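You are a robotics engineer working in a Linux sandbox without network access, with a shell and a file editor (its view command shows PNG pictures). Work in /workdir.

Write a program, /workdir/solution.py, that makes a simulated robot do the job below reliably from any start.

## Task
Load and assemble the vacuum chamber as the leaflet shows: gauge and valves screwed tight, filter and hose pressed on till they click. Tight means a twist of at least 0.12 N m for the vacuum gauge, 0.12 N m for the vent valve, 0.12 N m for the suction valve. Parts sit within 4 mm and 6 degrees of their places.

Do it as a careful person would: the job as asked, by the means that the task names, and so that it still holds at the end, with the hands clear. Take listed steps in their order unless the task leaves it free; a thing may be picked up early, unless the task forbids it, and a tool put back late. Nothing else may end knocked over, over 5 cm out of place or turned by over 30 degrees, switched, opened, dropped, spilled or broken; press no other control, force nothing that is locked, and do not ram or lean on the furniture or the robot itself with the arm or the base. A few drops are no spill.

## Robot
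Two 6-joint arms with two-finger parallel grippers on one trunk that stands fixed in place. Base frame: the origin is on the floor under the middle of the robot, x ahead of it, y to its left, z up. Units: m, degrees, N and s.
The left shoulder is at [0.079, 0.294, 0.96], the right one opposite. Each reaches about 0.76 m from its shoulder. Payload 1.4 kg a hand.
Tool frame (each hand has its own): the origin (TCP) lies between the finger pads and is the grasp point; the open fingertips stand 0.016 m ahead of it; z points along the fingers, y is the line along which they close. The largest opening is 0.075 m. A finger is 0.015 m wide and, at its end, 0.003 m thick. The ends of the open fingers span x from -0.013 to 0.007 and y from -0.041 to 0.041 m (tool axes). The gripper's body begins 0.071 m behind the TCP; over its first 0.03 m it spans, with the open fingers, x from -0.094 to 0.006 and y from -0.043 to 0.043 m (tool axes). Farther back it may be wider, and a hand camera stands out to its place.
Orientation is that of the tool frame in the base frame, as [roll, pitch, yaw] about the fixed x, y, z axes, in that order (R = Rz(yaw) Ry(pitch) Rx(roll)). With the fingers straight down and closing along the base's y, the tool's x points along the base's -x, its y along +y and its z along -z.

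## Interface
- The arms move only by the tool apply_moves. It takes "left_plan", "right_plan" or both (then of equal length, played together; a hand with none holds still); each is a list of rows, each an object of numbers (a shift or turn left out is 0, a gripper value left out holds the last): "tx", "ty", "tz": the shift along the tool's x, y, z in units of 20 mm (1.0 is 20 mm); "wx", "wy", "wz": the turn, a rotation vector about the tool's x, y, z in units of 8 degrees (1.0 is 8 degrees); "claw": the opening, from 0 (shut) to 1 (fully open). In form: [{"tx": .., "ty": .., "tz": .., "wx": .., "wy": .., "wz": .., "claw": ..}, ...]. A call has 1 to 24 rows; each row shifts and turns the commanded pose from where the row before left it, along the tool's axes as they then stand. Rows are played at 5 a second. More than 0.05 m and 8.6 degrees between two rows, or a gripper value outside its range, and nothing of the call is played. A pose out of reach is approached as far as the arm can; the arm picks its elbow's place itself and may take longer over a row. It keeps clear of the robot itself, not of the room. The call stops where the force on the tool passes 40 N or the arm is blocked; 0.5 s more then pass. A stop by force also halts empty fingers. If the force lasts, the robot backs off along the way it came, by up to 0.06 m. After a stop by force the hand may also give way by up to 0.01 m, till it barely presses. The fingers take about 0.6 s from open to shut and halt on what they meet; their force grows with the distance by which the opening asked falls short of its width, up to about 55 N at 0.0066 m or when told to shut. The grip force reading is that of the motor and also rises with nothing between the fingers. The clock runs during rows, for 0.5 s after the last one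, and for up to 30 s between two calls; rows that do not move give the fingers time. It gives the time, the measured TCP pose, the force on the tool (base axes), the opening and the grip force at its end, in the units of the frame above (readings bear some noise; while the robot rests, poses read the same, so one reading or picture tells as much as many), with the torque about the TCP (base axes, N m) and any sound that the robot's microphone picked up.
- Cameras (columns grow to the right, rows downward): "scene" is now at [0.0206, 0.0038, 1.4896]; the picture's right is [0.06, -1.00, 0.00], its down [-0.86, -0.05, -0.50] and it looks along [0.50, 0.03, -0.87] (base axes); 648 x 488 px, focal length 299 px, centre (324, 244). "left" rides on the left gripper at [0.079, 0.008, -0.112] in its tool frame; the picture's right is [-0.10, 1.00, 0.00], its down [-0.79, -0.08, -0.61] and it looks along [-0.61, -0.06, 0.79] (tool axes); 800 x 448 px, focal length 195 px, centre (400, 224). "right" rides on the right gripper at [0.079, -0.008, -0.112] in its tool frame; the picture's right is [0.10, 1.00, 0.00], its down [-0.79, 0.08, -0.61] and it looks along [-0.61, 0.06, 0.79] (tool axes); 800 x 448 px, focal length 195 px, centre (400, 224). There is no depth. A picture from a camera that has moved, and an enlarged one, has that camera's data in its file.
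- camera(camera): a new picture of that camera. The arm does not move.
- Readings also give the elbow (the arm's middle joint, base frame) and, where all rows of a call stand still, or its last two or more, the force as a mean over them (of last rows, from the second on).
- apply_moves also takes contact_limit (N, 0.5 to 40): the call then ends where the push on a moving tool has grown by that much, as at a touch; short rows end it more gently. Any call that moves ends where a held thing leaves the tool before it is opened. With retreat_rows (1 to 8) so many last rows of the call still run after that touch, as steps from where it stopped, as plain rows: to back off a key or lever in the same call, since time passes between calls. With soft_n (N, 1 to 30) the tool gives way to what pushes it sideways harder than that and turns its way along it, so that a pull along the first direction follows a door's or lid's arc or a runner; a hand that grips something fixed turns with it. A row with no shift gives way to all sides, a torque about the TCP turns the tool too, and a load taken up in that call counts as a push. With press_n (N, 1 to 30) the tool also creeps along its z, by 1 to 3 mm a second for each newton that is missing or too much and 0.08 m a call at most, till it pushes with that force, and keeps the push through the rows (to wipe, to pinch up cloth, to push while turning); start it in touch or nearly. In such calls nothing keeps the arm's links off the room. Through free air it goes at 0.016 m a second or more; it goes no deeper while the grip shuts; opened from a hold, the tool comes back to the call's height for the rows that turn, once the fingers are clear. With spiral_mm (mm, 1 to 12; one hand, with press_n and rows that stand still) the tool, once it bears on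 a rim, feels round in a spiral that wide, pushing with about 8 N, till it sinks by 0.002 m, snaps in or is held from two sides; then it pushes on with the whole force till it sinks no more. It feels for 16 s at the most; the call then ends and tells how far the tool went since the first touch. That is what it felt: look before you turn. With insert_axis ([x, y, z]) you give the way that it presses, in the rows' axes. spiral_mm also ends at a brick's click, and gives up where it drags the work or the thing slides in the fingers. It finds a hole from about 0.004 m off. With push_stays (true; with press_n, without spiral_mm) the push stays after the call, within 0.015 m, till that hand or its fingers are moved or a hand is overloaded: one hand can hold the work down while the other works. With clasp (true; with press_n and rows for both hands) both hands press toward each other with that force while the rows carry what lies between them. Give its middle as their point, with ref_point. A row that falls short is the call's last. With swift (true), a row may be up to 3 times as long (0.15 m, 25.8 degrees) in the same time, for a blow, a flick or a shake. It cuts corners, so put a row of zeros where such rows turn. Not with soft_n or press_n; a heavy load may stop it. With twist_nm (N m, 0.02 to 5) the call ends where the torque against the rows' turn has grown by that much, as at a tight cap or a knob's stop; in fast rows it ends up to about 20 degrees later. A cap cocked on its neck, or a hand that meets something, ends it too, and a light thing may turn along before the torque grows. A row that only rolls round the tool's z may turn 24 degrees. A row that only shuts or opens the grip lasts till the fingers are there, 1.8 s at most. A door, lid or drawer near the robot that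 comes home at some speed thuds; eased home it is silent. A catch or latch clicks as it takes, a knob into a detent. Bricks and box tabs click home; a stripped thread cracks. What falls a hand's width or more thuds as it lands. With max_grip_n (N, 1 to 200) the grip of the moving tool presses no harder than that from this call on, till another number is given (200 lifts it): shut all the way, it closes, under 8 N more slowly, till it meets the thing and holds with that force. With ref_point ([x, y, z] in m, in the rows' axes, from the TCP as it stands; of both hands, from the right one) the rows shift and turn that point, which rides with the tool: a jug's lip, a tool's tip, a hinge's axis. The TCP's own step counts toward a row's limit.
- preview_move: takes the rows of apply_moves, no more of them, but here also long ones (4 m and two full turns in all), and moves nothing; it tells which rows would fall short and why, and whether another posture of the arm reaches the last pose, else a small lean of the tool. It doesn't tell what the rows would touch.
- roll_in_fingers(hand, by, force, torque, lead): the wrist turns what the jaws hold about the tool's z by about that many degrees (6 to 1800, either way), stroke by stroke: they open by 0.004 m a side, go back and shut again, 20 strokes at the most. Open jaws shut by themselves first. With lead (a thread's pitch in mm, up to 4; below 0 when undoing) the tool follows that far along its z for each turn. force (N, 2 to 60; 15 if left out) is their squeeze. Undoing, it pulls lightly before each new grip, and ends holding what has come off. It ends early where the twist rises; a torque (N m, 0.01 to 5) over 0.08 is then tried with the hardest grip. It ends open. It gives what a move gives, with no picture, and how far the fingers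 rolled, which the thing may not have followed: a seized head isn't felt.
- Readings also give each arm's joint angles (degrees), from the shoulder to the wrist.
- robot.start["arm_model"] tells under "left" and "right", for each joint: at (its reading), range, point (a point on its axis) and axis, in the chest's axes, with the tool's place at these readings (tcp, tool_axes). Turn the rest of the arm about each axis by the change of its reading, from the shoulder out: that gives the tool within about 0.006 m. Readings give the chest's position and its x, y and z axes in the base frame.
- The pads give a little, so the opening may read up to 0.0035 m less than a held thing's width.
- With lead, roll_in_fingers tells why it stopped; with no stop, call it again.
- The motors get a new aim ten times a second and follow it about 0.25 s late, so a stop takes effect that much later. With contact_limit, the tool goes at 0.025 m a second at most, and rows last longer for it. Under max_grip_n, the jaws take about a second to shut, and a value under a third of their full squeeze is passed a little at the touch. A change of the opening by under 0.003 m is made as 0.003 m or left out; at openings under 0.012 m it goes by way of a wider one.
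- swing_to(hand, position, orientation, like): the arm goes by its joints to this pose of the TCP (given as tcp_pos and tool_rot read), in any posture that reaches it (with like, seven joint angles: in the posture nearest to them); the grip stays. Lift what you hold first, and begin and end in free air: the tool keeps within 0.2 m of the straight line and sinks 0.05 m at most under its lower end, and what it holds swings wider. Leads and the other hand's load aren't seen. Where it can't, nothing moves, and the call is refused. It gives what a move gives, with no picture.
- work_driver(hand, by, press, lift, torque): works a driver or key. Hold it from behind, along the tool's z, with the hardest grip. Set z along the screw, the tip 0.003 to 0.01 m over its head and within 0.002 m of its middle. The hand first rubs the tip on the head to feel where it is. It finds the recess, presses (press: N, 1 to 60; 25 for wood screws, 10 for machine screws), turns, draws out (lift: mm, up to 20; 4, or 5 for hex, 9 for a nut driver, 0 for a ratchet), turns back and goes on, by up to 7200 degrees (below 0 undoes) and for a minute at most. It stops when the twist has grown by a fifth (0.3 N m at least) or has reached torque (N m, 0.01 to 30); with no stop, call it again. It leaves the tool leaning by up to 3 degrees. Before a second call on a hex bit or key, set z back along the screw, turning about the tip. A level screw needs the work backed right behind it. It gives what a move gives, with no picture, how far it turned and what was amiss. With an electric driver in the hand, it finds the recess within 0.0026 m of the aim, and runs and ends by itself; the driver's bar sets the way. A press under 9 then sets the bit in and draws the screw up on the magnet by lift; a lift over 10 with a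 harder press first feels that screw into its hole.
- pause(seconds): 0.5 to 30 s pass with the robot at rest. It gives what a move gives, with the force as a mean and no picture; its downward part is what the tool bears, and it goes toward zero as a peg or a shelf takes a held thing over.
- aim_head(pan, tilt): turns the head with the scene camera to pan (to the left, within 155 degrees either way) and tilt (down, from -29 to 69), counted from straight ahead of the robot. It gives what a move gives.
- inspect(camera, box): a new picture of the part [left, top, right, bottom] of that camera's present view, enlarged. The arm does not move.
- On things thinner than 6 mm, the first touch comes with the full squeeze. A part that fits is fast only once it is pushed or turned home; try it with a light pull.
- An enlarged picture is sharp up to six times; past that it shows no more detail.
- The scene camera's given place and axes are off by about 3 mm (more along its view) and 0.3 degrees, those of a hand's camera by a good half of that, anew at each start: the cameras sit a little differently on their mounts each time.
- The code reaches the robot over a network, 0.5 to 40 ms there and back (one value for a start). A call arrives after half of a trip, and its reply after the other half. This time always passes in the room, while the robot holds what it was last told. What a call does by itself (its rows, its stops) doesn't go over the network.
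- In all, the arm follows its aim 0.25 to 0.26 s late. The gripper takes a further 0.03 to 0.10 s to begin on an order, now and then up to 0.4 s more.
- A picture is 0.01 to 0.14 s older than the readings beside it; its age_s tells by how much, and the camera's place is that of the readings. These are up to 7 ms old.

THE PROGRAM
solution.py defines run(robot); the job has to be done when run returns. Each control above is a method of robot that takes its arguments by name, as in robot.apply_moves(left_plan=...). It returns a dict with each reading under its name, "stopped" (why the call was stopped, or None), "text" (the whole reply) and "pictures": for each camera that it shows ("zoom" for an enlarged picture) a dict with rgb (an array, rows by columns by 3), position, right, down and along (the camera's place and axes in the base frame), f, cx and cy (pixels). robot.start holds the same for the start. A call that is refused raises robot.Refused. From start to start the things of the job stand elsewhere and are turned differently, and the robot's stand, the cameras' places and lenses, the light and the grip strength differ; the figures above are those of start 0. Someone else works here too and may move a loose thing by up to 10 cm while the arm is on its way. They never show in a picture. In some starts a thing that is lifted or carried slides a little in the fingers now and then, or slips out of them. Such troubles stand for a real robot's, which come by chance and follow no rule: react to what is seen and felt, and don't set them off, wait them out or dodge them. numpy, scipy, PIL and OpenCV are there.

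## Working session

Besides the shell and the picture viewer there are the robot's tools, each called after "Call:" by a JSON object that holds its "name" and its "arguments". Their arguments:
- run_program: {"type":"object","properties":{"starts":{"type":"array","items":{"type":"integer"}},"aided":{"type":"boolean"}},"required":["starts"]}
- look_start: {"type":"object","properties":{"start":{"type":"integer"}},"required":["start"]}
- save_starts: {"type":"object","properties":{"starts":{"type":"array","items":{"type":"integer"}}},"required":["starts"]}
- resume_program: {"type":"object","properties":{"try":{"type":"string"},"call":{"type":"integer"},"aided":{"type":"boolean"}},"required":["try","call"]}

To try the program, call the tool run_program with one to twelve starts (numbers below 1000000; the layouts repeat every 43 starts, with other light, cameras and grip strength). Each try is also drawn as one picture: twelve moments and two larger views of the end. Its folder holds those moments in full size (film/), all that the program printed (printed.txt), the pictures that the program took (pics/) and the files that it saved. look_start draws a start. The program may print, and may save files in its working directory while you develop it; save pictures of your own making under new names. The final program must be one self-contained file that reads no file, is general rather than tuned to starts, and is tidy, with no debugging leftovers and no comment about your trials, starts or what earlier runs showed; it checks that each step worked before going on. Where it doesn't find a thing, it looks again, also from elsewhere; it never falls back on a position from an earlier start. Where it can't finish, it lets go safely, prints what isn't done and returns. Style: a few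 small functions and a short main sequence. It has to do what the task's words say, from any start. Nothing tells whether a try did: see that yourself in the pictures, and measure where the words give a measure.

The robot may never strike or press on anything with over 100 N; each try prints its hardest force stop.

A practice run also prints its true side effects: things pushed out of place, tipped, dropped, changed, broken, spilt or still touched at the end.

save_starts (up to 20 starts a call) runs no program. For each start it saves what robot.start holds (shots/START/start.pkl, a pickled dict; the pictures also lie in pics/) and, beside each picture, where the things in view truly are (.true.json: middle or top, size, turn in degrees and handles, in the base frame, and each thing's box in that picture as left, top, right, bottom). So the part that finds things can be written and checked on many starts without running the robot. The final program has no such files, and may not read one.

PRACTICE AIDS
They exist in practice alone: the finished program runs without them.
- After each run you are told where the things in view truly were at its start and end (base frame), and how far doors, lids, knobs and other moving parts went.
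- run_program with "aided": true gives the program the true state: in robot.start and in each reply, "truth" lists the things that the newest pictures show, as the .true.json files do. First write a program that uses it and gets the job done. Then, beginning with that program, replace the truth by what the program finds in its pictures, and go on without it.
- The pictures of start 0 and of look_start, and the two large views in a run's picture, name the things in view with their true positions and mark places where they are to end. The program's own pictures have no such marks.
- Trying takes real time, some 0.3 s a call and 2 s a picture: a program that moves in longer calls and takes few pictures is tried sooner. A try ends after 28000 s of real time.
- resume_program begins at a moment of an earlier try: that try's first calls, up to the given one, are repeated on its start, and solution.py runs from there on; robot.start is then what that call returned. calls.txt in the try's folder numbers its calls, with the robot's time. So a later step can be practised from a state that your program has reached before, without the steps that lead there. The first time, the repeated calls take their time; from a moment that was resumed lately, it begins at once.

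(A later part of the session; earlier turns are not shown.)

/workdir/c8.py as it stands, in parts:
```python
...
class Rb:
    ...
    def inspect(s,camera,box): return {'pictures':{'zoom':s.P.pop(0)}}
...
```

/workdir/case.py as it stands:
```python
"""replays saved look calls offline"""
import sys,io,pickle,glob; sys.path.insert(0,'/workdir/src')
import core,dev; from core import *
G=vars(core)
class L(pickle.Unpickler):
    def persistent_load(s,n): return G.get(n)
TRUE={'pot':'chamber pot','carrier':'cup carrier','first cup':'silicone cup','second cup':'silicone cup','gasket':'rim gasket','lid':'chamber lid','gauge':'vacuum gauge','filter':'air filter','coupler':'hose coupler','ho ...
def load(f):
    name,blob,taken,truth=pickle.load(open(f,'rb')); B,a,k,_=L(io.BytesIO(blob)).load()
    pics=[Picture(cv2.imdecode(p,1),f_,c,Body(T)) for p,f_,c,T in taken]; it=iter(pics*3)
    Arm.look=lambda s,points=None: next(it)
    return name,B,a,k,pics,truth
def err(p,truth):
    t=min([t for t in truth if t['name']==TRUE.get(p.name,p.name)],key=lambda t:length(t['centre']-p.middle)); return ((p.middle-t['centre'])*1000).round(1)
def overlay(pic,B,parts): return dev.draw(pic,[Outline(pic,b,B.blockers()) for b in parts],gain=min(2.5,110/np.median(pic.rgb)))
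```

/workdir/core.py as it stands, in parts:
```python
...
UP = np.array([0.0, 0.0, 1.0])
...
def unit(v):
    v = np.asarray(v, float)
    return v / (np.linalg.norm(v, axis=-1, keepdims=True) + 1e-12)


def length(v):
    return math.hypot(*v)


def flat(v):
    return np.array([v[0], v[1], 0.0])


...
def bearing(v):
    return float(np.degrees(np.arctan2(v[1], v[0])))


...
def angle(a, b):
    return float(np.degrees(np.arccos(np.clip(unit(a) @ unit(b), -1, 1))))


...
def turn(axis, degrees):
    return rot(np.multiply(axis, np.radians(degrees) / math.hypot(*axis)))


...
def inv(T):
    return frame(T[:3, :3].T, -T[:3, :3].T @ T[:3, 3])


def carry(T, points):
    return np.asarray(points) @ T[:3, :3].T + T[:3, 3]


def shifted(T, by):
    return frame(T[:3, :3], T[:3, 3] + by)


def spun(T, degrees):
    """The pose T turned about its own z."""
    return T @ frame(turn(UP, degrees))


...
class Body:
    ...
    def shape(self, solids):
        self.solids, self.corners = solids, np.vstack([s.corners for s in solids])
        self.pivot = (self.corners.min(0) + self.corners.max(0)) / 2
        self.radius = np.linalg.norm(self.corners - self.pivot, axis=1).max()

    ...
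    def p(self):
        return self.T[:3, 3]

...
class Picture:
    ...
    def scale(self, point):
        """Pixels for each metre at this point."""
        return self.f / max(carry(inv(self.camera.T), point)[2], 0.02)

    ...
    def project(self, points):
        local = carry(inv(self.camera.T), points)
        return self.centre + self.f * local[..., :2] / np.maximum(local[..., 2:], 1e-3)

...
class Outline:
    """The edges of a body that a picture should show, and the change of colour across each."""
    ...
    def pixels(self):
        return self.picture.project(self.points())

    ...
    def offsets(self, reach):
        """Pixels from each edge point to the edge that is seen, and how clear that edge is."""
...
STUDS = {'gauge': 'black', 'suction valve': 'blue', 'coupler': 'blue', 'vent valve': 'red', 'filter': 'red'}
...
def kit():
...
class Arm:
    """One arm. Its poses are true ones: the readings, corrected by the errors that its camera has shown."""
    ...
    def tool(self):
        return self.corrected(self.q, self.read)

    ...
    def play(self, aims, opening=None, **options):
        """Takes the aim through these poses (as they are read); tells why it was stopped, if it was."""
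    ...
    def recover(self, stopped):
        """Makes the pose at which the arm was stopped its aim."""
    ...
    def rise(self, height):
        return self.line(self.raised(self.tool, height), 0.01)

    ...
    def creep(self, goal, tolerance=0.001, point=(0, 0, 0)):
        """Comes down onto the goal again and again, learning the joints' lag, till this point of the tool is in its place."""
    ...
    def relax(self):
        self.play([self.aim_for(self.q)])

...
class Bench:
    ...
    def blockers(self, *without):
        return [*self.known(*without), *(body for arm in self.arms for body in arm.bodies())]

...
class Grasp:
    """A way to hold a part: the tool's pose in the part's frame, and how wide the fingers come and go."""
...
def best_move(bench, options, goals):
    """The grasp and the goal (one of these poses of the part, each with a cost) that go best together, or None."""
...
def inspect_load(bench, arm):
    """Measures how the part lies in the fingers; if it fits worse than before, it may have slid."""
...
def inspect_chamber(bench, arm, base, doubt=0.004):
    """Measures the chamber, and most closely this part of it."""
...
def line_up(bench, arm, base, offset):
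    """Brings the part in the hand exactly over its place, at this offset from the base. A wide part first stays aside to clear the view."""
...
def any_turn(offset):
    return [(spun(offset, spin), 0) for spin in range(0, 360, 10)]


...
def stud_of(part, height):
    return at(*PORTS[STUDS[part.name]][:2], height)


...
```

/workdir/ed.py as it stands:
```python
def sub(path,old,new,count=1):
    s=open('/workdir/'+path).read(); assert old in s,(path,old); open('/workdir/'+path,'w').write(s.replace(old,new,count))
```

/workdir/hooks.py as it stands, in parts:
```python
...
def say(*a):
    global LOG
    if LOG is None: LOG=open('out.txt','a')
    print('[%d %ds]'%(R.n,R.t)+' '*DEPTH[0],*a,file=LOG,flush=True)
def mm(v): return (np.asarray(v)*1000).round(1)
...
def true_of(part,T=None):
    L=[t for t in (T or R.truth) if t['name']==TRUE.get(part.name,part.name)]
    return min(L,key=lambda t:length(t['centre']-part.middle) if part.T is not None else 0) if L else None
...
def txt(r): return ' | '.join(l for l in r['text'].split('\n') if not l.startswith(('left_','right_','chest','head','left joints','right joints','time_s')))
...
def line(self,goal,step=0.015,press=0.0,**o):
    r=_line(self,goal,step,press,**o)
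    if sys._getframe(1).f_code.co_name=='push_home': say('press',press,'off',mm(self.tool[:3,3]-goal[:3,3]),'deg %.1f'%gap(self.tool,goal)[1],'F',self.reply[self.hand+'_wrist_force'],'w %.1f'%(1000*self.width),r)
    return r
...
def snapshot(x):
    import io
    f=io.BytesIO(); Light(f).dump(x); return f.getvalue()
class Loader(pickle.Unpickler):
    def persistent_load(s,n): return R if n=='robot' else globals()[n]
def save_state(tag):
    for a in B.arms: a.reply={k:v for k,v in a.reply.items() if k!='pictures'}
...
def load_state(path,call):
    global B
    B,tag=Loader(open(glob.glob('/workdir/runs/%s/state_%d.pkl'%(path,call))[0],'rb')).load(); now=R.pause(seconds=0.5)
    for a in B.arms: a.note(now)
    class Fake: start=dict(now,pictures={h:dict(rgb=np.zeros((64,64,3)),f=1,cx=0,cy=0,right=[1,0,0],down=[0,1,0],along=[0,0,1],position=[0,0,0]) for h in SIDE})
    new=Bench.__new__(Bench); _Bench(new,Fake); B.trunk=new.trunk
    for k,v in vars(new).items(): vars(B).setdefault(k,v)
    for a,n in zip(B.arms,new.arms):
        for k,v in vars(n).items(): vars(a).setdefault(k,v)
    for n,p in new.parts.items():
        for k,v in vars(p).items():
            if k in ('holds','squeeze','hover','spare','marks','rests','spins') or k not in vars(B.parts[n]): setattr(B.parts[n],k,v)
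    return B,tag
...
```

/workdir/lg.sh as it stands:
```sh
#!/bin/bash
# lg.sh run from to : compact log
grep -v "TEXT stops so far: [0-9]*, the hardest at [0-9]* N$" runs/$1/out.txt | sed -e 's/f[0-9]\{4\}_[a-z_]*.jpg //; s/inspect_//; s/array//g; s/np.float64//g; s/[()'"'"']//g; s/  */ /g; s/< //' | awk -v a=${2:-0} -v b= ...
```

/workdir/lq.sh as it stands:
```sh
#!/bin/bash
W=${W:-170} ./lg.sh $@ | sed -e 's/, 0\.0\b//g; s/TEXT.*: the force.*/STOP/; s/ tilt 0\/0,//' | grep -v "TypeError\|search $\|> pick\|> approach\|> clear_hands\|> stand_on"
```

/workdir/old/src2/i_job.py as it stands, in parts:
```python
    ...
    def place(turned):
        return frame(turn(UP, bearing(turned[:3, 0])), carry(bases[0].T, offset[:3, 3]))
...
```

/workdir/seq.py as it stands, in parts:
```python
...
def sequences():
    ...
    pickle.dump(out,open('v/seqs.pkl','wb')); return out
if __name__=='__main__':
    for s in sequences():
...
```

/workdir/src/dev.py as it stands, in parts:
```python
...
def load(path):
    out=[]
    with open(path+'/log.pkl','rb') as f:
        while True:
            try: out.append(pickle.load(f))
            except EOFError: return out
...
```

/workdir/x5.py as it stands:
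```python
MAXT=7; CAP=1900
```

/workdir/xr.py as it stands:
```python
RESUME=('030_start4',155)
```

```bash
cd /workdir && W=170 ./lq.sh 035_start10 415 775 | grep -v "load right\|load left\|chamber\|wind\|look_from"; W=170 ./lq.sh 035_start26 375 415 | grep -v "wind\|look_from"
```

```text
[415 838s] search suction valve 0.39 [-23.9 46.8 8.9] tilt 94/91
[415 838s] STATE 415 suction valve
[417 849s] part right suction valve [0.36], [-30.3 10.8 9.1] tilt 136/91
[419 861s] TROUBLE in part the suction valve is not where it was
[419 861s] part right suction valve [0.05], [-30.3 10.8 9.1] tilt 136/91
[419 861s] TROUBLE in approach the suction valve is not where it was
[419 861s] TROUBLE in stand_on the suction valve is not where it was
[432 870s] search suction valve 0.38 [-4.9 0.7 3.7] tilt 97/91
[432 870s] search vent valve 0.35 [ 2.9 7. -0.1] tilt 90/90
[432 870s] survey pump ? leaf 9 pot 4 hold 7 suct 4 vent 7 filt 6 coup 11
[441 902s] search vent valve 0.35 [ 2.9 7. -0.1] tilt 90/90
[451 916s] search vent valve 0.35 [ 2.9 7. -0.1] tilt 90/90
[462 927s] search vent valve 0.46 [ 0.6 14.8 0.8] tilt 86/90
[462 927s] STATE 462 vent valve
[462 927s] TROUBLE in approach no hand can take the vent valve toward its place
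[462 927s] TROUBLE in stand_on no hand can take the vent valve toward its place
[462 927s] > shift_aside vent valve
[462 927s] > move_roughly
[468 962s] TROUBLE in move_roughly the fingers missed the vent valve
[468 962s] TROUBLE in shift_aside the fingers missed the vent valve
[481 972s] search suction valve 0.38 [-6. 0.6 5.7] tilt 107/91
[481 972s] search vent valve 0.33 [ 1.6 4.7 -1.9] tilt 95/90
[481 972s] survey pump ? leaf 9 pot 4 hold 7 suct 6 vent 4 filt 6 coup 11
[489 1004s] search suction valve 0.38 [-6. 0.6 5.7] tilt 107/91
[499 1018s] search suction valve 0.38 [-6. 0.6 5.7] tilt 107/91
[510 1029s] search suction valve 0.38 [-6. 0.6 5.7] tilt 107/91
[521 1039s] search suction valve 0.38 [-6. 0.6 5.7] tilt 107/91
[535 1051s] search suction valve 0.38 [-6. 0.6 5.7] tilt 107/91
[549 1064s] search suction valve 0.38 [-6. 0.6 5.7] tilt 107/91
[549 1064s] STATE 549 suction valve
[551 1082s] part right suction valve [0.77], [-1.4 -1.7 3.8] tilt 90/91
[551 1082s] approach suction valve right [ 528. -265. 761.] pitch -0 yaw -32 cost 2.4 open 67 hold [-3.4 6.1 26.9] -> right [299. 116. 760.] pitch -1 yaw -30
[554 1094s] part right suction valve [0.71], [-2.1 -3.2 3.3] tilt 91/91
[558 1100s] > lay_down right
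[570 1132s] part right suction valve [0.65], [-1.7 -1.3 3. ] tilt 91/91
[570 1132s] approach suction valve right [296. 106. 760.] pitch 41 yaw 59 cost 2.1 open 48 hold [-3.2 6.1 35.8] -> right [331. -39. 885.] pitch -50 yaw 144
[573 1142s] part right suction valve [0.63], [-1.5 -1.2 3. ] tilt 91/91
[577 1148s] > line_up right lid
[600 1184s] > tighten suction valve lid
[600 1184s] best_stroke suction valve left [336. -37. 884.] pitch 0 yaw 64, 180
[608 1203s] sits left suction valve lid True, [0.43], [ 0.2 -8.8 -0.9] [ 1.7, -0.3, 0. ]
[705 1341s] sits left suction valve lid True, [0.35], [ 1.1 -6.6 3.8] [-0.7, -1.6, 0. ]
[706 1341s] > true_up lid
[706 1341s] DONE suction valve
[715 1346s] search vent valve 0.33 [ 2.6 4.7 -1.9] tilt 95/90
[725 1359s] search vent valve 0.33 [ 2.6 4.7 -1.9] tilt 95/90
[736 1370s] search vent valve 0.69 [-7.8 20.8 0.4] tilt 92/90
[736 1370s] STATE 736 vent valve
[739 1389s] part right vent valve [0.76], [ 0.1 -4.7 4.6] tilt 91/90
[739 1389s] TROUBLE in approach no hand can take the vent valve toward its place
[739 1389s] TROUBLE in stand_on no hand can take the vent valve toward its place
[739 1389s] > shift_aside vent valve
[739 1389s] > move_roughly
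[747 1420s] STOP
[764 1431s] survey pump ? leaf 20 pot 8 hold 7 vent 6 filt 6 coup 11
[764 1431s] STATE 764 vent valve
[766 1457s] part right vent valve [0.74], [-0.7 -9. -0.9] tilt 88/90
[766 1457s] approach vent valve right [ 338. -325. 757.] pitch 28 yaw 94 cost 1.7 open 48 hold [-3.5 -0. 32. ] -> right [ 329. -146. 884.] pitch -60 yaw -95
[769 1467s] part right vent valve [0.74], [-0.2 -9.8 -0.7] tilt 88/90
[773 1472s] > line_up right lid
[378 734s] part right suction valve [0.66], [-1.7 0.6 4.7] tilt 91/91
[378 734s] approach suction valve right [296. 70. 762.] pitch 41 yaw 59 cost 2.1 open 48 hold [-3.2 6.1 35.8] -> right [421. -12. 884.] pitch -50 yaw 145
[381 744s] part right suction valve [0.64], [-2.1 0.2 5.5] tilt 91/91
[385 750s] load right [0.63], [-2.3 -0.1 5.1] tilt 92/90, w 25.8
[385 750s] > line_up right lid
[388 758s] load right [0.69], [-0.7 2.6 9. ] tilt 0/1, w 25.8
[389 758s] chamber right lid [0.29, 0.68], [ 2.3 -0.8 22. ] yaw -92.8/-92.0, rel [-55.6 -29.8 48.4]
[396 780s] load right [0.67], [-1.4 3.3 7.3] tilt 1/1, w 25.8
[397 780s] chamber right lid [0.31, 0.62], [ 1.5 1.1 23.6] yaw -92.8/-92.0, rel [-47.6 -27.5 30.1]
[400 787s] load right [0.69], [-0.9 1.7 6.7] tilt 0/2, w 25.8
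[401 787s] chamber right lid [0.39, 0.59], [ 1.4 1.2 25.2] yaw -92.6/-92.0, rel [-48.9 -27.6 32.9]
[405 791s] load right [0.68], [-0.1 3.3 7.5] tilt 1/2, w 25.8
[406 791s] chamber right lid [0.39, 0.76], [ 2.3 2.2 25.7] yaw -92.2/-92.0, rel [-48.5 -27.4 28.2]
[409 795s] > tighten suction valve lid
[409 795s] best_stroke suction valve right [426. -16. 883.] pitch 5 yaw 153, 180
[412 799s] chamber right lid [0.51, 0.43, 0.06], [ 3.3 -1.7 21.4] yaw -91.1/-92.0, None
[413 799s] TROUBLE in sits the suction valve is not seen in its place
[413 799s] sits right suction valve lid None, [0.11], [-34.1 20. 29.3] tilt 3/92, [-0.2, -3.5, -0.2]
[413 799s] TROUBLE in tighten the suction valve does not stand on its stud
```

```bash
cd /workdir; cp -r src old/src6; cat src/dev.py build.py ed.py | head -110; W=170 ./lq.sh 035_start2 204 262 | grep -v "wind"
```

```text
"""development helpers: logging proxy"""
import pickle, time, numpy as np
np.set_printoptions(precision=4,suppress=True,linewidth=170)
class Log:
    def __init__(self, robot):
        self._r=robot; self.start=robot.start; self.Refused=robot.Refused; self.n=0; self.npic=0
        self.f=open('log.pkl','wb'); self.tag=''; self.t=0; self.truth=robot.start.get('truth') or []; self.peak=''
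        self._dump('start',{},robot.start)
    def _dump(self,name,k,r):
        c={a:b for a,b in r.items() if a!='pictures'}
        c['pictures']={a:{x:y for x,y in b.items() if x!='rgb'} for a,b in r.get('pictures',{}).items()}
        pickle.dump(dict(n=self.n,call=name,args=k,reply=c,npic=self.npic,tag=self.tag,real=time.time()),self.f); self.f.flush()
    def __getattr__(self,name):
        fn=getattr(self._r,name)
        def call(**k):
            r=fn(**k); self.n+=1; self.last=r; self.t=r.get('time_s',self.t)
            if r.get('pictures') and r.get('truth'): self.truth=r['truth']+[t for t in self.truth if t['name'] not in [u['name'] for u in r['truth']]]
            if name=='apply_moves' and len(k.get('left_plan',k.get('right_plan')))>3:
                h='left' if 'left_plan' in k else 'right'; self.peak='F %s M %s'%(r[h+'_wrist_force'],r[h+'_moment'])
            if r.get('pictures'): self.npic+=1
            self._dump(name,k,r); return r
        return call
def load(path):
    out=[]
    with open(path+'/log.pkl','rb') as f:
        while True:
            try: out.append(pickle.load(f))
            except EOFError: return out
def pics(path,upto=1e9,since=0):
    import cv2,glob
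    files=sorted(glob.glob(path+'/pics/*.png'),key=lambda f:int(f.split('/')[-1].split('_')[0])); out=[]; last=None
    byk={}
    for f in files: byk.setdefault(f.split('_')[-1][:-4],[]).append(f)
    L=load(path)
    need={}
    for e in L:
        for c in e['reply']['pictures']: need[c]=need.get(c,0)+1
    for c in byk: byk[c]=byk[c][max(0,len(byk[c])-need.get(c,0)):]
    for e in L:
        if e['n']>upto: break
        if 'left_tcp_pos' in e['reply']: last=e['reply']
        for c,p in e['reply']['pictures'].items():
            if not byk.get(c): continue
            f=byk[c].pop(0)
            if e['n']<since: continue
            out.append(dict(p,rgb=cv2.imread(f)[:,:,::-1].copy(),n=e['n'],tag=e['tag'],cam=e['args'].get('camera',c),kind=c,state=last,file=f,truth=e['reply'].get('truth')))
    return out
def draw(pic,outlines,scale=1,gain=1.0):
    import cv2
    im=cv2.convertScaleAbs(cv2.resize(np.ascontiguousarray(pic.rgb[:,:,::-1]),None,fx=scale,fy=scale,interpolation=cv2.INTER_CUBIC),alpha=gain)
    for o in outlines:
        if o.picture is not pic or not len(o.local): continue
        off,cl=o.offsets(3)
        for (u,v),f,c in zip((o.pixels()+0.5)*scale-0.5,off,cl):
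            cv2.circle(im,(int(u*16),int(v*16)),14,(0,255,0) if abs(f)<1.3 and c>0.3 else (255,0,255),-1,cv2.LINE_AA,4)
    return im
import sys,glob
core='\n\n'.join(open(f).read().rstrip('\n')+'\n' for f in sorted(glob.glob('/workdir/src/[a-z]_*.py')))
open('/workdir/core.py','w').write(core)
tail=''.join('\n\n'+open('/workdir/'+f).read() for f in sys.argv[1:])
open('/workdir/solution.py','w').write(core+tail)
def sub(path,old,new,count=1):
    s=open('/workdir/'+path).read(); assert old in s,(path,old); open('/workdir/'+path,'w').write(s.replace(old,new,count))
[204 475s] survey pump ? leaf 11 pot 4 hold 8 gaug 4 suct 5 vent 6 filt 5 coup 6
[204 475s] STATE 204 suction valve
[207 511s] part right suction valve [0.58], [-4.6 -5.3 7.2] tilt 93/91
[209 527s] part right suction valve [0.72], [ 2. -3.2 3.6] tilt 92/91
[209 527s] approach suction valve right [517. -77. 763.] pitch -15 yaw -80 cost 2.5 open 75 hold [-6.2 6.6 26.9] -> right [300. 81. 764.] pitch 2 yaw 50
[212 541s] part right suction valve [0.7], [ 1.4 -1.6 2. ] tilt 90/91
[216 547s] load right [0.75], [ 0.5 -1.1 1.6] tilt 93/92, w 53.5
[216 547s] > lay_down right
[220 565s] load right [0.79], [ 0.3 -4.7 5.8] tilt 92/90, w 53.5
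[231 599s] part left suction valve [0.67], [ -3. -10.1 3.3] tilt 90/91
[231 599s] approach suction valve left [297. 77. 759.] pitch 40 yaw 41 cost 2.2 open 48 hold [-2.5 4.8 26.5] -> left [338. -12. 876.] pitch -50 yaw 68
[234 610s] part left suction valve [0.64], [-3. -9.9 3.3] tilt 90/91
[238 616s] load left [0.64], [-2.2 -8.4 3.2] tilt 91/91, w 25.9
[238 616s] > line_up left lid
[240 622s] load left [0.68], [-2.9 -8.7 0.7] tilt 3/0, w 25.9
[241 622s] chamber left lid [0.62], [-1.3 -7.5 8.4] yaw -89.2/-89.0, rel [-56.1 -26.6 50.9]
[245 633s] load left [0.67], [-3.8 -9.4 0.8] tilt 0/2, w 25.9
[246 633s] chamber left lid [0.6], [-2.7 -8.3 8.5] yaw -89.4/-89.0, rel [-49.4 -27.2 32.9]
[250 644s] load left [0.67], [-5.2 -9.8 0.2] tilt 0/2, w 25.9
[251 644s] chamber left lid [0.6, 0.84], [-3.5 -8.6 8.6] yaw -89.4/-89.0, rel [-49.2 -27.9 34.3]
[255 649s] load left [0.55], [-4.7 -8.6 1.7] tilt 2/0, w 25.9
[256 649s] chamber left lid [0.6], [-4.6 -8.9 8.3] yaw -90.1/-90.0, rel [-48.7 -28.7 23.1]
[259 655s] > tighten suction valve lid
[259 655s] best_stroke suction valve left [332. -21. 880.] pitch 0 yaw 70, 180
[262 659s] chamber left lid [0.7, 0.23], [ -0.6 -13.2 8.5] yaw -90.2/-90.0, None
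```

```bash
cd /workdir && python - <<'E'
from ed import sub
sub('hooks.py',"    B,tag=Loader(open(glob.glob('/workdir/runs/%s/state_%d.pkl'%(path,call))[0],'rb')).load(); now=R.pause(seconds=0.5)",
"""    import io
    f=glob.glob('/workdir/runs/%s/state_%d.pkl'%(path,call))
    if f: B,tag=Loader(open(f[0],'rb')).load()
    else: B,tag=Loader(io.BytesIO(pickle.load(open(glob.glob('/workdir/runs/%s/case_%04d_*.pkl'%(path,call+1))[0],'rb'))[1])).load()[0],None
    now=R.pause(seconds=0.5)""")
E
cat > x7.py <<'E'
def rel(part):
    T=R.inspect(camera=A.hand,box=[200,100,600,324]).get('truth'); lid=[t for t in T if t['name']=='chamber lid']; p=true_of(part,T)
    if not lid or not p: return 'unseen'
    lid=lid[0]; d=turn(UP,-lid['yaw'])@(np.array(p['centre'])-lid['centre'])
    return 'rel %s tilt %s yaw %s lid %s %s %s'%(mm(d-[*stud_of(part,0)[:2,3],0]),p['tilt'],p['yaw'],mm(lid['centre']),lid['yaw'],lid['tilt'])
def resumed(bench,tag):
    global A
    arm=A=[a for a in bench.arms if a.load][0]; part=arm.load; lid=bench.parts['lid']
    inspect_load(bench,arm)
    grasp,goal=best_move(bench,[Grasp(arm,part,inv(arm.held),arm.width,arm.width,0)],[(lid.T@o,c) for o,c in any_turn(stud_of(part,25.5))])
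    offset=inv(lid.T)@goal; line_up(bench,arm,lid,offset); place=lid.T@offset; held=arm.held
    def state(tag): say(tag,'tool',mm(arm.tool[:3,3]-(place@inv(held))[:3,3]),'F',arm.reply[arm.hand+'_wrist_force'],'w %.1f'%(1000*arm.width),rel(part))
    for dx,dy in ((0,0),(2.5,0),(0,3),(-3.5,0),(0,-4.5)):
        P=shifted(place,[dx/1000,dy/1000,0]); arm.creep(shifted(P,0.01*UP)@inv(held),0.0008,held[:3,3]); state('hover %s %s'%(dx,dy))
        arm.line(shifted(P,-0.002*UP)@inv(held),0.002); state('down')
        t=R.t; r=arm.play([arm.aim]*2,press_n=4,spiral_mm=5,insert_axis=(-arm.tool[2,:3]).round(4).tolist()); say('spiral',r,R.t-t,txt(arm.reply)); state('spiral')
        arm.recover(''); state('resync')
        z=arm.tool[2,3]; arm.rise(0.01); state('pull %.1f'%(1000*(arm.tool[2,3]-z)))
    arm.creep(shifted(place,0.01*UP)@inv(held),0.0008,held[:3,3])
    for deg in (0,8,16,30,45):
        arm.line(shifted(spun(place,0) if not deg else spun(place,-last),-0.002*UP)@inv(held),0.002); last=deg
        arm.line(spun(place,-deg)@inv(held),0.002,3); arm.relax(); state('turned %d'%deg)
        z=arm.tool[2,3]; arm.rise(0.01); state('pull %.1f'%(1000*(arm.tool[2,3]-z)))
E
echo "RESUME=('035_start2',237)" > xr.py; python build.py hooks.py x5.py x7.py xr.py; ls runs/035_start2/case_023*; sed -n 236,240p runs/035_start2/calls.txt | cut -c1-150
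```

```text
runs/035_start2/case_0231_inspect_part.pkl
runs/035_start2/case_0234_inspect_part.pkl
runs/035_start2/case_0238_inspect_load.pkl
236 615.0 s apply_moves
237 616.5 s apply_moves
238 616.5 s inspect
239 622.4 s apply_moves
240 622.4 s inspect
```

Call:
{"name": "resume_program", "arguments": {"try": "035_start2", "call": 237, "aided": true}}

```text
start 2: the program ran to its end; ended at 804 s after 89 calls; force stops 0; side effects: vc suction is still touched; picture: runs/036_start2/film.png
truly, at the start (base frame, m): chamber pot middle [0.364, -0.063, 0.782], turned -89.0 degrees; cup carrier middle [0.284, 0.14, 0.774], turned 97.0 degrees; silicone cup middle [0.205, -0.038, 0.769], turned -68.0 degrees; silicone cup middle [0.322, -0.205, 0.769], turned -72.0 degrees; rim gasket middle [0.479, 0.156, 0.747], turned -91.0 degrees; chamber lid middle [0.292, -0.354, 0.76], turned -10.0 degrees; vacuum gauge middle [0.593, -0.16, 0.764], turned -107.0 degrees; vent valve middle [0.435, -0.481, 0.75], turned -102.0 degrees; suction valve middle [0.514, -0.07, 0.75], turned 99.0 degrees; air filter middle [0.543, -0.409, 0.749], turned 104.0 degrees; hose coupler middle [0.346, 0.3, 0.757], turned 101.0 degrees; fittings holder middle [0.466, -0.325, 0.752], turned -95.0 degrees; leaflet middle [0.72, -0.203, 0.873], turned -84.0 degrees; vacuum hose middle [0.549, 0.285, 0.753]
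truly, at the end (base frame, m): chamber pot middle [0.364, -0.063, 0.782], turned -89.0 degrees; cup carrier middle [0.364, -0.063, 0.78], turned -89.0 degrees; silicone cup middle [0.365, -0.106, 0.779], turned 33.0 degrees; silicone cup middle [0.363, -0.021, 0.779], turned -130.0 degrees; rim gasket middle [0.364, -0.062, 0.821], turned -51.0 degrees; chamber lid middle [0.364, -0.061, 0.842], turned -89.0 degrees; vacuum gauge middle [0.32, -0.291, 0.76], turned -102.0 degrees; vent valve middle [0.435, -0.481, 0.75], turned -102.0 degrees; suction valve middle [0.34, -0.017, 0.881], turned 13.0 degrees; air filter middle [0.543, -0.409, 0.749], turned 104.0 degrees; hose coupler middle [0.346, 0.3, 0.757], turned 101.0 degrees; fittings holder middle [0.466, -0.325, 0.752], turned -95.0 degrees; vacuum hose middle [0.549, 0.285, 0.753]; vacuum pump middle [0.709, 0.112, 0.809], turned -89.0 degrees; leaflet middle [0.72, -0.203, 0.873], turned -84.0 degrees
^^^^^^^^^^^^^^^^^^^^^^^^^^^^^^^^^^
  File "solution.py", line 2034, in line
    r=_line(self,goal,step,press,**o)
  File "solution.py", line 772, in line
    return self.play(self.aims_along(between([self.tool, goal], step, 7), press), **options)
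                     ~~~~~~~~~~~~~~~^^^^^^^^^^^^^^^^^^^^^^^^^^^^^^^^^^^^^^^^^^^^
  File "solution.py", line 766, in aims_along
    raise Trouble(f'a pose is out of the {self.hand} arm\'s reach')
<run_path>.Trouble: a pose is out of the left arm's reach
```

```bash
cd /workdir; W=330 ./lg.sh 036_start2 | grep -v "^\[.*TEXT" | cut -c1-330 | head -60
```

```text
[2 617s] load left [0.62], [-2.4 -8.8 3.3] tilt 91/91, w 25.9
[2 617s] > line_up left lid
[4 623s] load left [0.68], [-3.4 -8.7 0.8] tilt 3/1, w 25.9
[5 623s] chamber left lid [0.58, 0.0, 0.0, 0.0, 0.0, 0.0], [-1. -8.2 7.2] tilt 0/0, yaw -89.2/-89.0, rel [-56.8 -26.3 52.2]
[11 641s] load left [0.69], [-4. -8.7 0.4] tilt 0/2, w 25.9
[12 641s] chamber left lid [0.6, 0.0, 0.0, 0.0, 0.0, 0.0], [-2.5 -7.5 8.6] tilt 0/0, yaw -89.3/-89.0, rel [-48.3 -26.4 31.4]
[14 646s] load left [0.69], [-4.6 -9.6 0.8] tilt 0/2, w 25.9
[15 646s] chamber left lid [0.61, 0.0, 0.0, 0.0, 0.0, 0.0], [-3.5 -8.9 8.7] tilt 0/0, yaw -89.4/-89.0, rel [-49.5 -27.2 34.7]
[17 650s] load left [0.67], [-4.7 -9.3 -0.4] tilt 0/2, w 25.9
[18 650s] chamber left lid [0.61, 0.0, 0.0, 0.0, 0.0, 0.0], [-2.9 -8. 8.6] tilt 0/0, yaw -89.3/-89.0, rel [-48.1 -28.8 34.6]
[21 657s] hover 0 0 tool [ 0.4 0.2 10.3] F [-1.2, -1.0, 0.1] w 25.9 rel [-0.9 2.9 48. ] tilt 2 yaw 30.0 lid [365. -63. 842.] -89.0 0
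[23 659s] down tool [-0.7 -0.2 -2.9] F [0.4, 0.3, -0.7] w 25.9 rel [ 0. 1.8 34. ] tilt 4 yaw 32.0 lid [365. -62. 842.] -89.0 0
[24 677s] spiral None 17.600000000000023 the left tool went since the first touch: [-0.0019, 0.0023, -0.0004]
[25 677s] spiral tool [-4. 2.7 -6.1] F [0.3, -3.7, 4.2] w 25.7 rel [ 0.5 1. 32. ] tilt 1 yaw 30.0 lid [363. -61. 844.] -90.0 1
[27 678s] resync tool [-2.1 2.1 -4.8] F [2.6, -2.2, -0.8] w 25.7 rel [ 1.5 0. 32. ] tilt 0 yaw 31.0 lid [364. -61. 843.] -90.0 0
[29 679s] pull 11.9 tool [-0.3 1. 7.1] F [-0.6, 0.5, -1.3] w 25.7 rel [ 1.5 2. 45. ] tilt 1 yaw 31.0 lid [364. -61. 842.] -90.0 0
[31 682s] hover 2.5 0 tool [ 2.8 -0.4 10.4] F [-1.8, -0.4, 0.3] w 25.7 rel [ 2.5 5. 48. ] tilt 5 yaw 27.0 lid [364. -61. 842.] -90.0 0
[33 684s] down tool [ 3.4 -0.6 -1.1] F [0.4, -0.5, -0.3] w 25.7 rel [ 3.5 6. 37. ] tilt 5 yaw 27.0 lid [364. -61. 842.] -90.0 0
[34 702s] spiral None 17.899999999999977 the left tool went since the first touch: [-0.0061, 0.0034, -0.0033]
[35 702s] spiral tool [-3. 3.2 -6.4] F [2.2, -5.5, 3.5] w 25.7 rel [ 1.5 1. 32. ] tilt 1 yaw 29.0 lid [363. -61. 843.] -90.0 0
[37 703s] resync tool [-2.6 1.6 -5.1] F [0.4, -1.1, -0.1] w 25.7 rel [ 1.5 0. 33. ] tilt 0 yaw 29.0 lid [364. -61. 842.] -90.0 0
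[39 704s] pull 7.7 tool [-1.5 0.7 2.5] F [-0.3, 0.4, -3.2] w 25.7 rel [ 2.5 1. 40. ] tilt 0 yaw 29.0 lid [364. -61. 842.] -90.0 0
[44 718s] hover 0 3 tool [ 1. 3.6 10. ] F [-1.4, -0.6, 0.5] w 25.7 rel [-0.5 3. 48. ] tilt 5 yaw 26.0 lid [364. -61. 842.] -90.0 0
[46 720s] down tool [ 0.5 2.7 -1.4] F [-1.1, 1.4, 0.7] w 25.7 rel [-0.5 3. 37. ] tilt 5 yaw 26.0 lid [364. -61. 842.] -90.0 0
[48 739s] spiral stopped in row 2 left hand: it sank and bears again, or is held from two sides; the commanded pose is now the measured one 18.5 
[49 739s] spiral tool [-3.4 1. -4.9] F [0.2, -0.2, -0.3] w 25.7 rel [ 1. 0.8 33. ] tilt 0 yaw 29.0 lid [364. -61. 842.] -89.0 0
[51 739s] resync tool [-3.4 1.1 -5. ] F [-0.9, -0.9, 0.1] w 25.7 rel [ 1. 0.8 33. ] tilt 0 yaw 29.0 lid [364. -61. 842.] -89.0 0
[53 740s] pull 4.1 tool [-3.9 1.4 -0.8] F [-0.1, 0.1, -3.2] w 25.7 rel [ 1. -0.2 37. ] tilt 1 yaw 29.0 lid [364. -61. 842.] -89.0 0
[55 744s] hover -3.5 0 tool [-3.1 -0.3 8.5] F [-0.7, -0.9, 0.9] w 25.7 rel [ 2. -0.2 46. ] tilt 6 yaw 26.0 lid [364. -61. 842.] -89.0 0
[57 746s] down tool [-2.5 -0.2 -2.7] F [0.2, -1.7, 0.6] w 25.7 rel [ 3. 0.8 35. ] tilt 4 yaw 25.0 lid [364. -61. 842.] -89.0 0
[58 763s] spiral None 17.5 the left tool went since the first touch: [-0.0014, 0.002, -0.0006]
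[59 763s] spiral tool [-5.1 3.1 -6.7] F [0.2, -4.9, 4.8] w 25.4 rel [ 1. -0.2 32. ] tilt 1 yaw 24.0 lid [363. -61. 844.] -89.0 1
[61 764s] resync tool [-4.1 1.2 -5.4] F [0.9, -1.3, -0.6] w 25.4 rel [ 0.6 1.7 32. ] tilt 0 yaw 25.0 lid [363. -61. 843.] -88.0 0
[63 765s] pull 4.2 tool [-4.2 1.3 -1.2] F [-0.3, 0.0, -2.7] w 25.4 rel [ 1. -0.2 37. ] tilt 0 yaw 24.0 lid [364. -61. 842.] -89.0 0
[66 772s] hover 0 -4.5 tool [ 0. -4.8 9.3] F [0.2, -0.2, -0.3] w 25.1 rel [ 7.1 2.7 47. ] tilt 5 yaw 21.0 lid [364. -61. 842.] -89.0 0
[68 774s] down tool [ 0.1 -4.7 -2.4] F [-1.4, 0.5, 1.2] w 25.1 rel [ 7.1 2.7 36. ] tilt 5 yaw 21.0 lid [364. -61. 842.] -89.0 0
[69 788s] spiral None 14.799999999999955 the left tool went since the first touch: [-0.0101, 0.0022, -0.0002]
[70 788s] spiral tool [-10. -2.8 -4.6] F [-3.0, -2.1, 5.0] w 25.1 rel [ 6.9 -7.3 36. ] tilt 1 yaw 22.0 lid [364. -61. 842.] -89.0 0
[72 789s] resync tool [-10.6 -4.1 -2.6] F [0.2, 0.2, -0.9] w 25.1 rel [ 6.9 -7.3 36. ] tilt 1 yaw 21.0 lid [364. -61. 842.] -89.0 0
[74 790s] pull 9.8 tool [-11.5 -3.5 7.2] F [0.2, -0.1, -3.2] w 25.1 rel [ 5.9 -8.3 46. ] tilt 1 yaw 21.0 lid [364. -61. 842.] -89.0 0
[79 797s] turned 0 tool [-0.7 0.3 -1.7] F [0.3, 0.4, -1.0] w 25.1 rel [ 2.1 2.8 36. ] tilt 5 yaw 21.0 lid [364. -61. 842.] -89.0 0
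[81 798s] pull 7.8 tool [-1. 0.6 6.1] F [-0.7, 0.1, -2.6] w 25.1 rel [ 2. 1.8 44. ] tilt 5 yaw 20.0 lid [364. -61. 842.] -89.0 0
[85 801s] turned 8 tool [ 2.1 -1.1 -0.9] F [-2.5, 0.3, -1.2] w 25.1 rel [ 3.1 3.8 37. ] tilt 5 yaw 13.0 lid [364. -61. 842.] -89.0 0
[87 802s] pull 7.2 tool [ 3.5 -1.7 6.3] F [1.1, -0.2, -2.2] w 25.1 rel [ 4.1 4.8 44. ] tilt 5 yaw 13.0 lid [364. -61. 842.] -89.0 0
[88 803s] Traceback most recent call last:
 File "solution.py", line 2116, in run
 state=load_state*RESUME; globals.getresumed,go_on*state
 ~~~~~~~~~~~~~~~~~~~~~~~~~~~~~~^^^^^^^^
 File "solution.py", line 2147, in resumed
 arm.linespunplace,-deg@invheld,0.002,3; arm.relax; stateturned %d%deg
 ~~~~~~~~^^^^^^^^^^^^^^^^^^^^^^^^^^^^^^^^^^^^
 File "solution.py", line 2034, in line
 r=_lineself,goal,step,press,**o
 File "solution.py", line 772, in line
 return self.playself.aims_alongbetween[self.tool, goal], step, 7, press, **options
 ~~~~~~~~~~~~~~~^^^^^^^^^^^^^^^^^^^^^^^^^^^^^^^^^^^^^^^^^^^^
 File "solution.py", line 766, in aims_along
 raise Troublefa pose is out of the {self.hand} arm\s reach
<run_path>.Trouble: a pose is out of the left arms reach
```

```bash
cd /workdir && python - <<'E'
import sys; sys.path.insert(0,'src'); import dev, numpy as np
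for run in ('035_start10','035_start2','036_start2'):
    L=dev.load('runs/'+run); X=[];y=[]; t=L[0]['reply'].get('time_s',0)
    for a,b in zip(L[1:],L[2:]):
        tb=b['reply'].get('time_s'); ta=a['reply'].get('time_s')
        if tb is None or ta is None: 
            if tb is None: b['reply']['time_s']=tb=ta
            if ta is None: continue
        rows=b['args'].get('left_plan') or b['args'].get('right_plan') or []
        mv=min(0.2*len(rows)+0.5,tb-ta) if rows else 0
        X.append([mv,tb-ta-mv,bool(b['reply']['pictures']),1]); y.append(b['real']-a['real'])
    X=np.array(X,float);y=np.array(y); c=np.linalg.lstsq(X,y,rcond=None)[0]
    print(run,'coef move,idle,pic,call',c.round(2),'totals',X.sum(0).round(),'shares',(c*X.sum(0)).round(),y.sum().round())
E
free -m; nproc
```

```text
035_start10 coef move,idle,pic,call [ 2.08  2.48 -0.07  1.49] totals [1261.  639.  431. 1013.] shares [2624. 1583.  -30. 1507.] 5684.0
035_start2 coef move,idle,pic,call [2.32 2.51 1.11 0.52] totals [1187.  420.  271.  778.] shares [2751. 1056.  300.  407.] 4515.0
036_start2 coef move,idle,pic,call [2.19 4.58 0.32 1.11] totals [96. 90. 39. 88.] shares [210. 414.  12.  98.] 734.0
               total        used        free      shared  buff/cache   available
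Mem:            3984         424        2996          13         820        3560
Swap:              0           0           0
2
```

```bash
cd /workdir && cat > bench1.py <<'E'
"""replays in-hand sequences with the present estimator; python bench1.py tag names"""
from seq import *
import os,time
from multiprocessing import Pool
def tr(truth,name):
    t=[t for t in truth if t['name']==name]; return t[0] if t else None
def upgrade(B):
    new={p.name:p for p in kit()}
    for n,p in B.parts.items():
        for k,v in vars(new[n]).items(): vars(p).setdefault(k,v)
        if n!='lid' and os.environ.get('SHAPE'): p.shape(new[n].solids)
def replay(s):
    cv2.setNumThreads(1); out=[]; state=None
    for e in s:
        name,B,a,k,pics,truth=load(e['f']); upgrade(B); arm=a[1]; p=arm.load
        if state: arm.held,p.sharp=state[:2]; vars(arm).update(state[2])
        elif 'take_up' in G: core.take_up(arm,p,arm.held)
        t0=time.process_time()
        try: core.inspect_load(B,arm); ok=1
        except Trouble: ok=0
        state=arm.held,p.sharp,{k:v for k,v in vars(arm).items() if k in ('taken',)}
        r=dict(f=e['f'],name=p.name,ok=ok,sharp=p.sharp,tilt=angle(p.axis,UP),true=e['t']['tilt'] if e['t'] else np.nan,pitch=np.degrees(np.arctan2(-arm.tool[2,0],-arm.tool[2,2])),cpu=time.process_time()-t0,T=p.T,rel=None,
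               view=angle(p.axis,(arm.tool@arm.eye)[:3,3]-p.middle),slid=e['t'] and (p.middle-e['t']['centre'])*1000)
        n=int(e['f'].split('_')[-3]); g=e['f'].replace('%04d_inspect_load'%n,'%04d_inspect_chamber'%(n+1))
        if os.path.exists(g) and e['t'] and p.name in STUDS:
            T=p.T; lp=pics[0]; name,B,a,k,pics,truth=load(g); upgrade(B); arm=a[1]; arm.load.T=T; arm.held=state[0]; lid=a[2]; tl=tr(truth,'chamber lid')
            try:
                core.inspect_chamber(*a,**k)
                if 'inspect_port' in G: Arm.look=lambda s,points=None: lp; core.inspect_port(B,arm,lid)
                port=carry(lid.T,stud_of(p,0)[:3,3]); tport=np.array(tl['centre'])-0.0205*UP+turn(UP,bearing(lid.T[:3,0]))@stud_of(p,0)[:3,3]
                if tl['tilt']<2 and length(port-tport)<0.025:
                    d=(p.middle-port-(e['t']['centre']-tport))*1000; fwd=unit(flat(-arm.tool[:3,0] if r['pitch']<0 else -arm.tool[:3,0])); r['rel']=np.array([d@fwd,d@np.cross(UP,fwd),d[2]])
            except Trouble: r['ok']=0
        out.append(r)
    return out
def report(R):
    rows=[r for s in R for r in s]
    for name in sorted({r['name'] for r in rows}):
        for lo,hi in ((-90,-55),(-55,-15),(-15,35),(35,90)):
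            X=[r for r in rows if r['name']==name and lo<r['pitch']<=hi and r['true']<15 and (r['rel'] is not None or name not in STUDS)]
            if len(X)>3:
                te=np.array([abs(r['tilt']-r['true']) for r in X]); rel=np.array([r['rel'] for r in X if r['rel'] is not None] or [[0,0,0]])
                print('%-8s %4d n%3d tilt err %.1f/%.1f >3.5:%2d'%(name[:8],lo,len(X),np.median(te),np.percentile(te,90),(te>3.5).sum()),'rel med',np.median(rel,0).round(1),'p90 dev',np.percentile(np.abs(rel-np.median(rel,0)),90,axis=0).round(1),'lat p90 %.1f'%np.percentile(np.hypot(*rel[:,:2].T),90))
    print('not ok',[r['f'][6:].replace('_start',':').replace('/case_',' ')[:10] for r in rows if not r['ok']],'cpu %.2f'%np.mean([r['cpu'] for r in rows]))
if __name__=='__main__':
    S=[s for s in sequences() if any(n in s[0]['name'] for n in sys.argv[2:])]
    with Pool(2) as P: R=P.map(replay,S,1)
    pickle.dump(R,open('v/bench_%s.pkl'%sys.argv[1],'wb')); report(R)
E
time python bench1.py old valve gauge filter coupler
```

```text
coupler   -90 n 31 tilt err 0.6/1.3 >3.5: 0 rel med [-0.7  6.9 -0.9] p90 dev [3.4 1.5 1.7] lat p90 8.4
coupler   -55 n  9 tilt err 8.3/9.0 >3.5: 9 rel med [-1.8  5.3  0. ] p90 dev [1.3 0.8 2.2] lat p90 6.2
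coupler    35 n  4 tilt err 0.6/1.0 >3.5: 0 rel med [ 6.9  2.5 -0.4] p90 dev [2.1 1.2 0.7] lat p90 8.0
filter    -90 n 14 tilt err 1.9/7.9 >3.5: 2 rel med [-1.1 -0.7 -3.4] p90 dev [1.3 1.8 3.1] lat p90 2.3
filter    -55 n 37 tilt err 0.7/2.5 >3.5: 0 rel med [-1.   0.2 -3.8] p90 dev [1.1 1.  2.3] lat p90 1.9
gauge     -90 n 17 tilt err 0.7/0.9 >3.5: 0 rel med [-0.3  0.3 -0.9] p90 dev [0.8 0.7 1.2] lat p90 1.1
gauge     -55 n 19 tilt err 1.2/4.1 >3.5: 4 rel med [-0.1  0.2 -0.4] p90 dev [1.5 1.8 1.7] lat p90 2.0
gauge     -15 n 42 tilt err 0.4/0.6 >3.5: 0 rel med [ 0.5 -0.1 -0.3] p90 dev [1.  0.6 1.1] lat p90 1.4
gauge      35 n  7 tilt err 0.7/1.0 >3.5: 0 rel med [ 0.2 -1.2 -0.7] p90 dev [0.7 0.7 0.8] lat p90 1.5
suction   -90 n 11 tilt err 0.6/1.0 >3.5: 1 rel med [-0.7  0.5 -1.3] p90 dev [1.7 1.4 2.4] lat p90 2.2
suction   -55 n 72 tilt err 1.8/3.4 >3.5: 7 rel med [-0.9  0.2 -4.4] p90 dev [1.6 1.4 3.1] lat p90 2.2
suction   -15 n 10 tilt err 1.0/2.0 >3.5: 0 rel med [ 0.9  0.1 -2.6] p90 dev [1.2 0.4 2.8] lat p90 2.1
suction    35 n  4 tilt err 0.9/1.1 >3.5: 0 rel med [-2.7 -1.2  0.8] p90 dev [0.5 0.3 0.5] lat p90 3.0
vent val  -90 n 50 tilt err 8.3/16.6 >3.5:31 rel med [-0.4 -0.5 -1.9] p90 dev [ 2.8  3.2 10.3] lat p90 4.4
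vent val  -55 n 54 tilt err 0.9/3.3 >3.5: 5 rel med [-0.1 -0.  -1.9] p90 dev [1.6 1.2 2. ] lat p90 2.1
not ok ['32:14 0832', '32:14 0884', '34:13 0622', '34:13 0657', '34:13 0686', '34:20 0360', '34:20 0388', '34:20 0445', '34:20 0473', '34:3 0774_', '34:3 0807_', '34:3 0840_', '34:3 0871_', '34:3 0902_', '34:3 0933_', '34:3 0964_', '35:1 0663_', '35:1 0706_', '35:15 0237', '35:2 0739_', '35:2 0777_', '35:26 0505', '35:26 0551', '35:26 0750', '35:64 0632'] cpu 0.22
real	3m44.903s
user	7m19.682s
sys	0m2.247s
```

```bash
cd /workdir && cat refine.py | head -60; python - <<'E'
import pickle,collections
S=pickle.load(open('/workdir/v/seqs.pkl','rb'))
c=collections.Counter((s[0]['name'],tuple(s[0]['t']['size'])) for s in S if s[0]['t']); print(c)
E
cat > big.py <<'E'
from c5 import *
def big(files,size=480,cols=3,fitit=True):
    ims=[]
    for f in files:
        name,B,a,k,pics,truth=load(f); arm=a[1]; p=a[2] if name=='inspect_part' else arm.load
        new={q.name:q for q in kit()}; p.shape(new[p.name].solids)
        try: getattr(core,name)(*a,**k)
        except Trouble: pass
        pic=pics[0]; c=pic.project(p.middle); r=p.radius*0.85*pic.scale(p.middle); s=size/2/r
        M=np.array([[s,0,size/2-s*c[0]],[0,s,size/2-s*c[1]]]); im=cv2.warpAffine(cv2.convertScaleAbs(pic.rgb[:,:,::-1].copy(),alpha=min(3,130/np.median(pic.rgb))),M,(size,size),flags=cv2.INTER_CUBIC)
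        o=Outline(pic,p,B.blockers(p)); off,cl=o.offsets(3)
        for q,f_,c_ in zip(o.pixels(),off,cl): cv2.circle(im,tuple(np.int32((M@[*q,1])*16)),16,(0,255,0) if abs(f_)<1.3 and c_>0.3 else (255,0,255),-1,cv2.LINE_AA,4)
        cv2.putText(im,f[6:].replace('_start',':').replace('/case_',' ')[:10]+' %.2f'%p.sharp,(2,14),0,0.5,(0,255,255)); ims.append(im)
    ims+= [ims[0]*0]*(-len(ims)%cols); cv2.imwrite('v/m.jpg',np.vstack([np.hstack(ims[i:i+cols]) for i in range(0,len(ims),cols)]))
if __name__=='__main__': big([glob.glob('runs/0%s_start%s/case_%04d_*'%(*x.split(':')[:2],int(x.split(':')[2])))[0] for x in sys.argv[1:]])
E
python big.py 35:2:240 35:26:388 35:1:510 35:15:227 34:7:354 35:10:909
```

```text
"""offline: joint refinement of shape parameters, bodies and cameras"""
import sys,pickle; sys.path.insert(0,'/workdir/src')
from core import *; import dev; from mont import mont
TRUE={'chamber pot':'pot','cup carrier':'carrier','silicone cup':'cup','rim gasket':'gasket','chamber lid':'lid','vacuum gauge':'gauge','air filter':'filter','hose coupler':'coupler','vent valve':'vent valve','suction valve':'suction valve'}
class O2(Outline):
    def keep(self,mask):
        if not hasattr(self,'which'): self.which=np.arange(len(self.local))
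        self.which=self.which[mask]; self.local=self.local[mask]
def spacing(pic,b): return max(b.radius/22,2.5/pic.scale(b.middle))
def refine(sets,build,par,free,iters=5,mmreach=(1.5,1,0.8,0.6,0.6),prior=2.0):
    names=list(free)
    for it in range(iters):
        S=build(par); SD=[build({**par,n:par[n]+0.002}) for n in names]
        Hs=np.eye(len(names))/prior**2; gs=np.zeros(len(names)); back=[]
        for B,V in sets:
            for b in B:
                if b.name in S: b.solids=S[b.name]
            movers=list({id(b):b for b in [*B,*(v.camera for v in V)] if b.doubt.any()}.values()); col={id(b):6*i for i,b in enumerate(movers)}
            n=6*len(movers); d=np.concatenate([b.doubt for b in movers]); H=np.zeros((n+len(names),)*2); g=np.zeros(len(H)); H[:n,:n]=np.eye(n)
            for b in movers:
                if not hasattr(b,'moved'): b.moved=np.zeros(6)
                g[col[id(b)]:col[id(b)]+6]=-b.moved
            for v0 in V:
                for b in B:
                    if not v0.inside(v0.project(b.middle),-v0.scale(b.middle)*b.radius) or carry(inv(v0.camera.T),b.middle)[2]<0.03: continue
                    mmr=mmreach[min(it,len(mmreach)-1)]; v=v0.reduced(b.middle,6500/mmr)
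                    o=O2(v,b,[*v0.blk,*B])
                    if len(o.local)<8: continue
                    r=max(2,round(mmr/1000*v.scale(b.middle))); off,cl=o.offsets(r); sl=o.slopes(); X=o.points(); J=np.zeros((len(X),len(H)))
                    for m,s in ((b,1),(v.camera,-1)):
                        if id(m) in col: J[:,col[id(m)]:col[id(m)]+6]=s*np.c_[np.cross(X-m.middle,sl),sl]*m.doubt
                    if b.name in S:
                        eye=carry(inv(b.T),v.camera.p); sp=spacing(v,b); base=np.vstack([e for s in b.solids for e in s.edges(eye,sp)])
                        for k,sd in enumerate(SD):
                            if all(np.array_equal(x.corners,y.corners) and np.array_equal(getattr(x,'rings',0),getattr(y,'rings',0)) for x,y in zip(sd[b.name],b.solids)): continue
                            e=np.vstack([e for s in sd[b.name] for e in s.edges(eye,sp)])
                            if len(e)==len(base): J[:,n+k]=((((e-base)[o.which,:3]/0.002).clip(-0.003,0.003)@b.T[:3,:3].T)*sl).sum(1)
                    w=o.weight*cl/(1+(2.5*off/r)**2)**2/(0.4*r)**2*min(1,60/len(off))
                    H+=J.T@(J*w[:,None]); g+=J.T@(w*off)
            Hi=np.linalg.inv(H[:n,:n]); Hs+=H[n:,n:]-H[n:,:n]@Hi@H[:n,n:]; gs+=g[n:]-H[n:,:n]@Hi@g[:n]; back.append((movers,Hi,H[:n,n:],g[:n],d))
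        st=np.linalg.solve(Hs,gs) if names else np.zeros(0)
        for movers,Hi,C,g,d in back:
            for b,t in zip(movers,((Hi@(g-C@st))).reshape(-1,6)): b.moved+=t; b.nudge(t*b.doubt)
        for n_,s in zip(names,st): par[n_]+=float(np.clip(s,-1,1))
    if names:
        sd=np.sqrt(np.diag(np.linalg.inv(Hs))); print(' '.join(f'{n}={par[n]:.2f}({s:.2f})' for n,s in zip(names,sd)))
    return par
class Fake:
    def __init__(s,start): s.start=start
def scenes(path,S,skip=lambda n:False):
    P=dev.pics(path); L=dev.load(path); st=dict(L[0]['reply']); st['pictures']={p['cam']:p for p in P[:3]}
    errs=pickle.load(open(path+'/state.pkl','rb'))[1]; arms={h:Arm(Fake(st),h) for h in SIDE}
    for a,e in zip(arms.values(),errs): a.set_errors(e)
    out={}
    for p in P[3:]:
        if p['cam']=='scene' or not p['truth'] or skip(p['n']): continue
        a=arms[p['cam']]; a.note(p['state']); key=(p['cam'],a.read.tobytes())
        if key not in out:
            cam=Body(a.tool@a.eye); cam.doubt=spread(1,1,5,5); out[key]=([],[],cam,set())
        B,V,cam,seen=out[key]; v=Picture.of(p); v.camera=cam; v.blk=a.bodies()[:1]; v.n=p['n']; V.append(v)
Counter({('suction valve', (0.024, 0.026, 0.054)): 40, ('second cup', (0.043, 0.043, 0.058)): 37, ('vent valve', (0.024, 0.026, 0.054)): 35, ('first cup', (0.043, 0.043, 0.058)): 34, ('gauge', (0.048, 0.048, 0.048)): 34, ('gasket', (0.173, 0.173, 0.015)): 32, ('lid', (0.172, 0.172, 0.041)): 31, ('coupler', (0.022, 0.022, 0.033)): 26, ('carrier', (0.15, 0.15, 0.068)): 24, ('filter', (0.018, 0.018, 0.034)): 17})
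```

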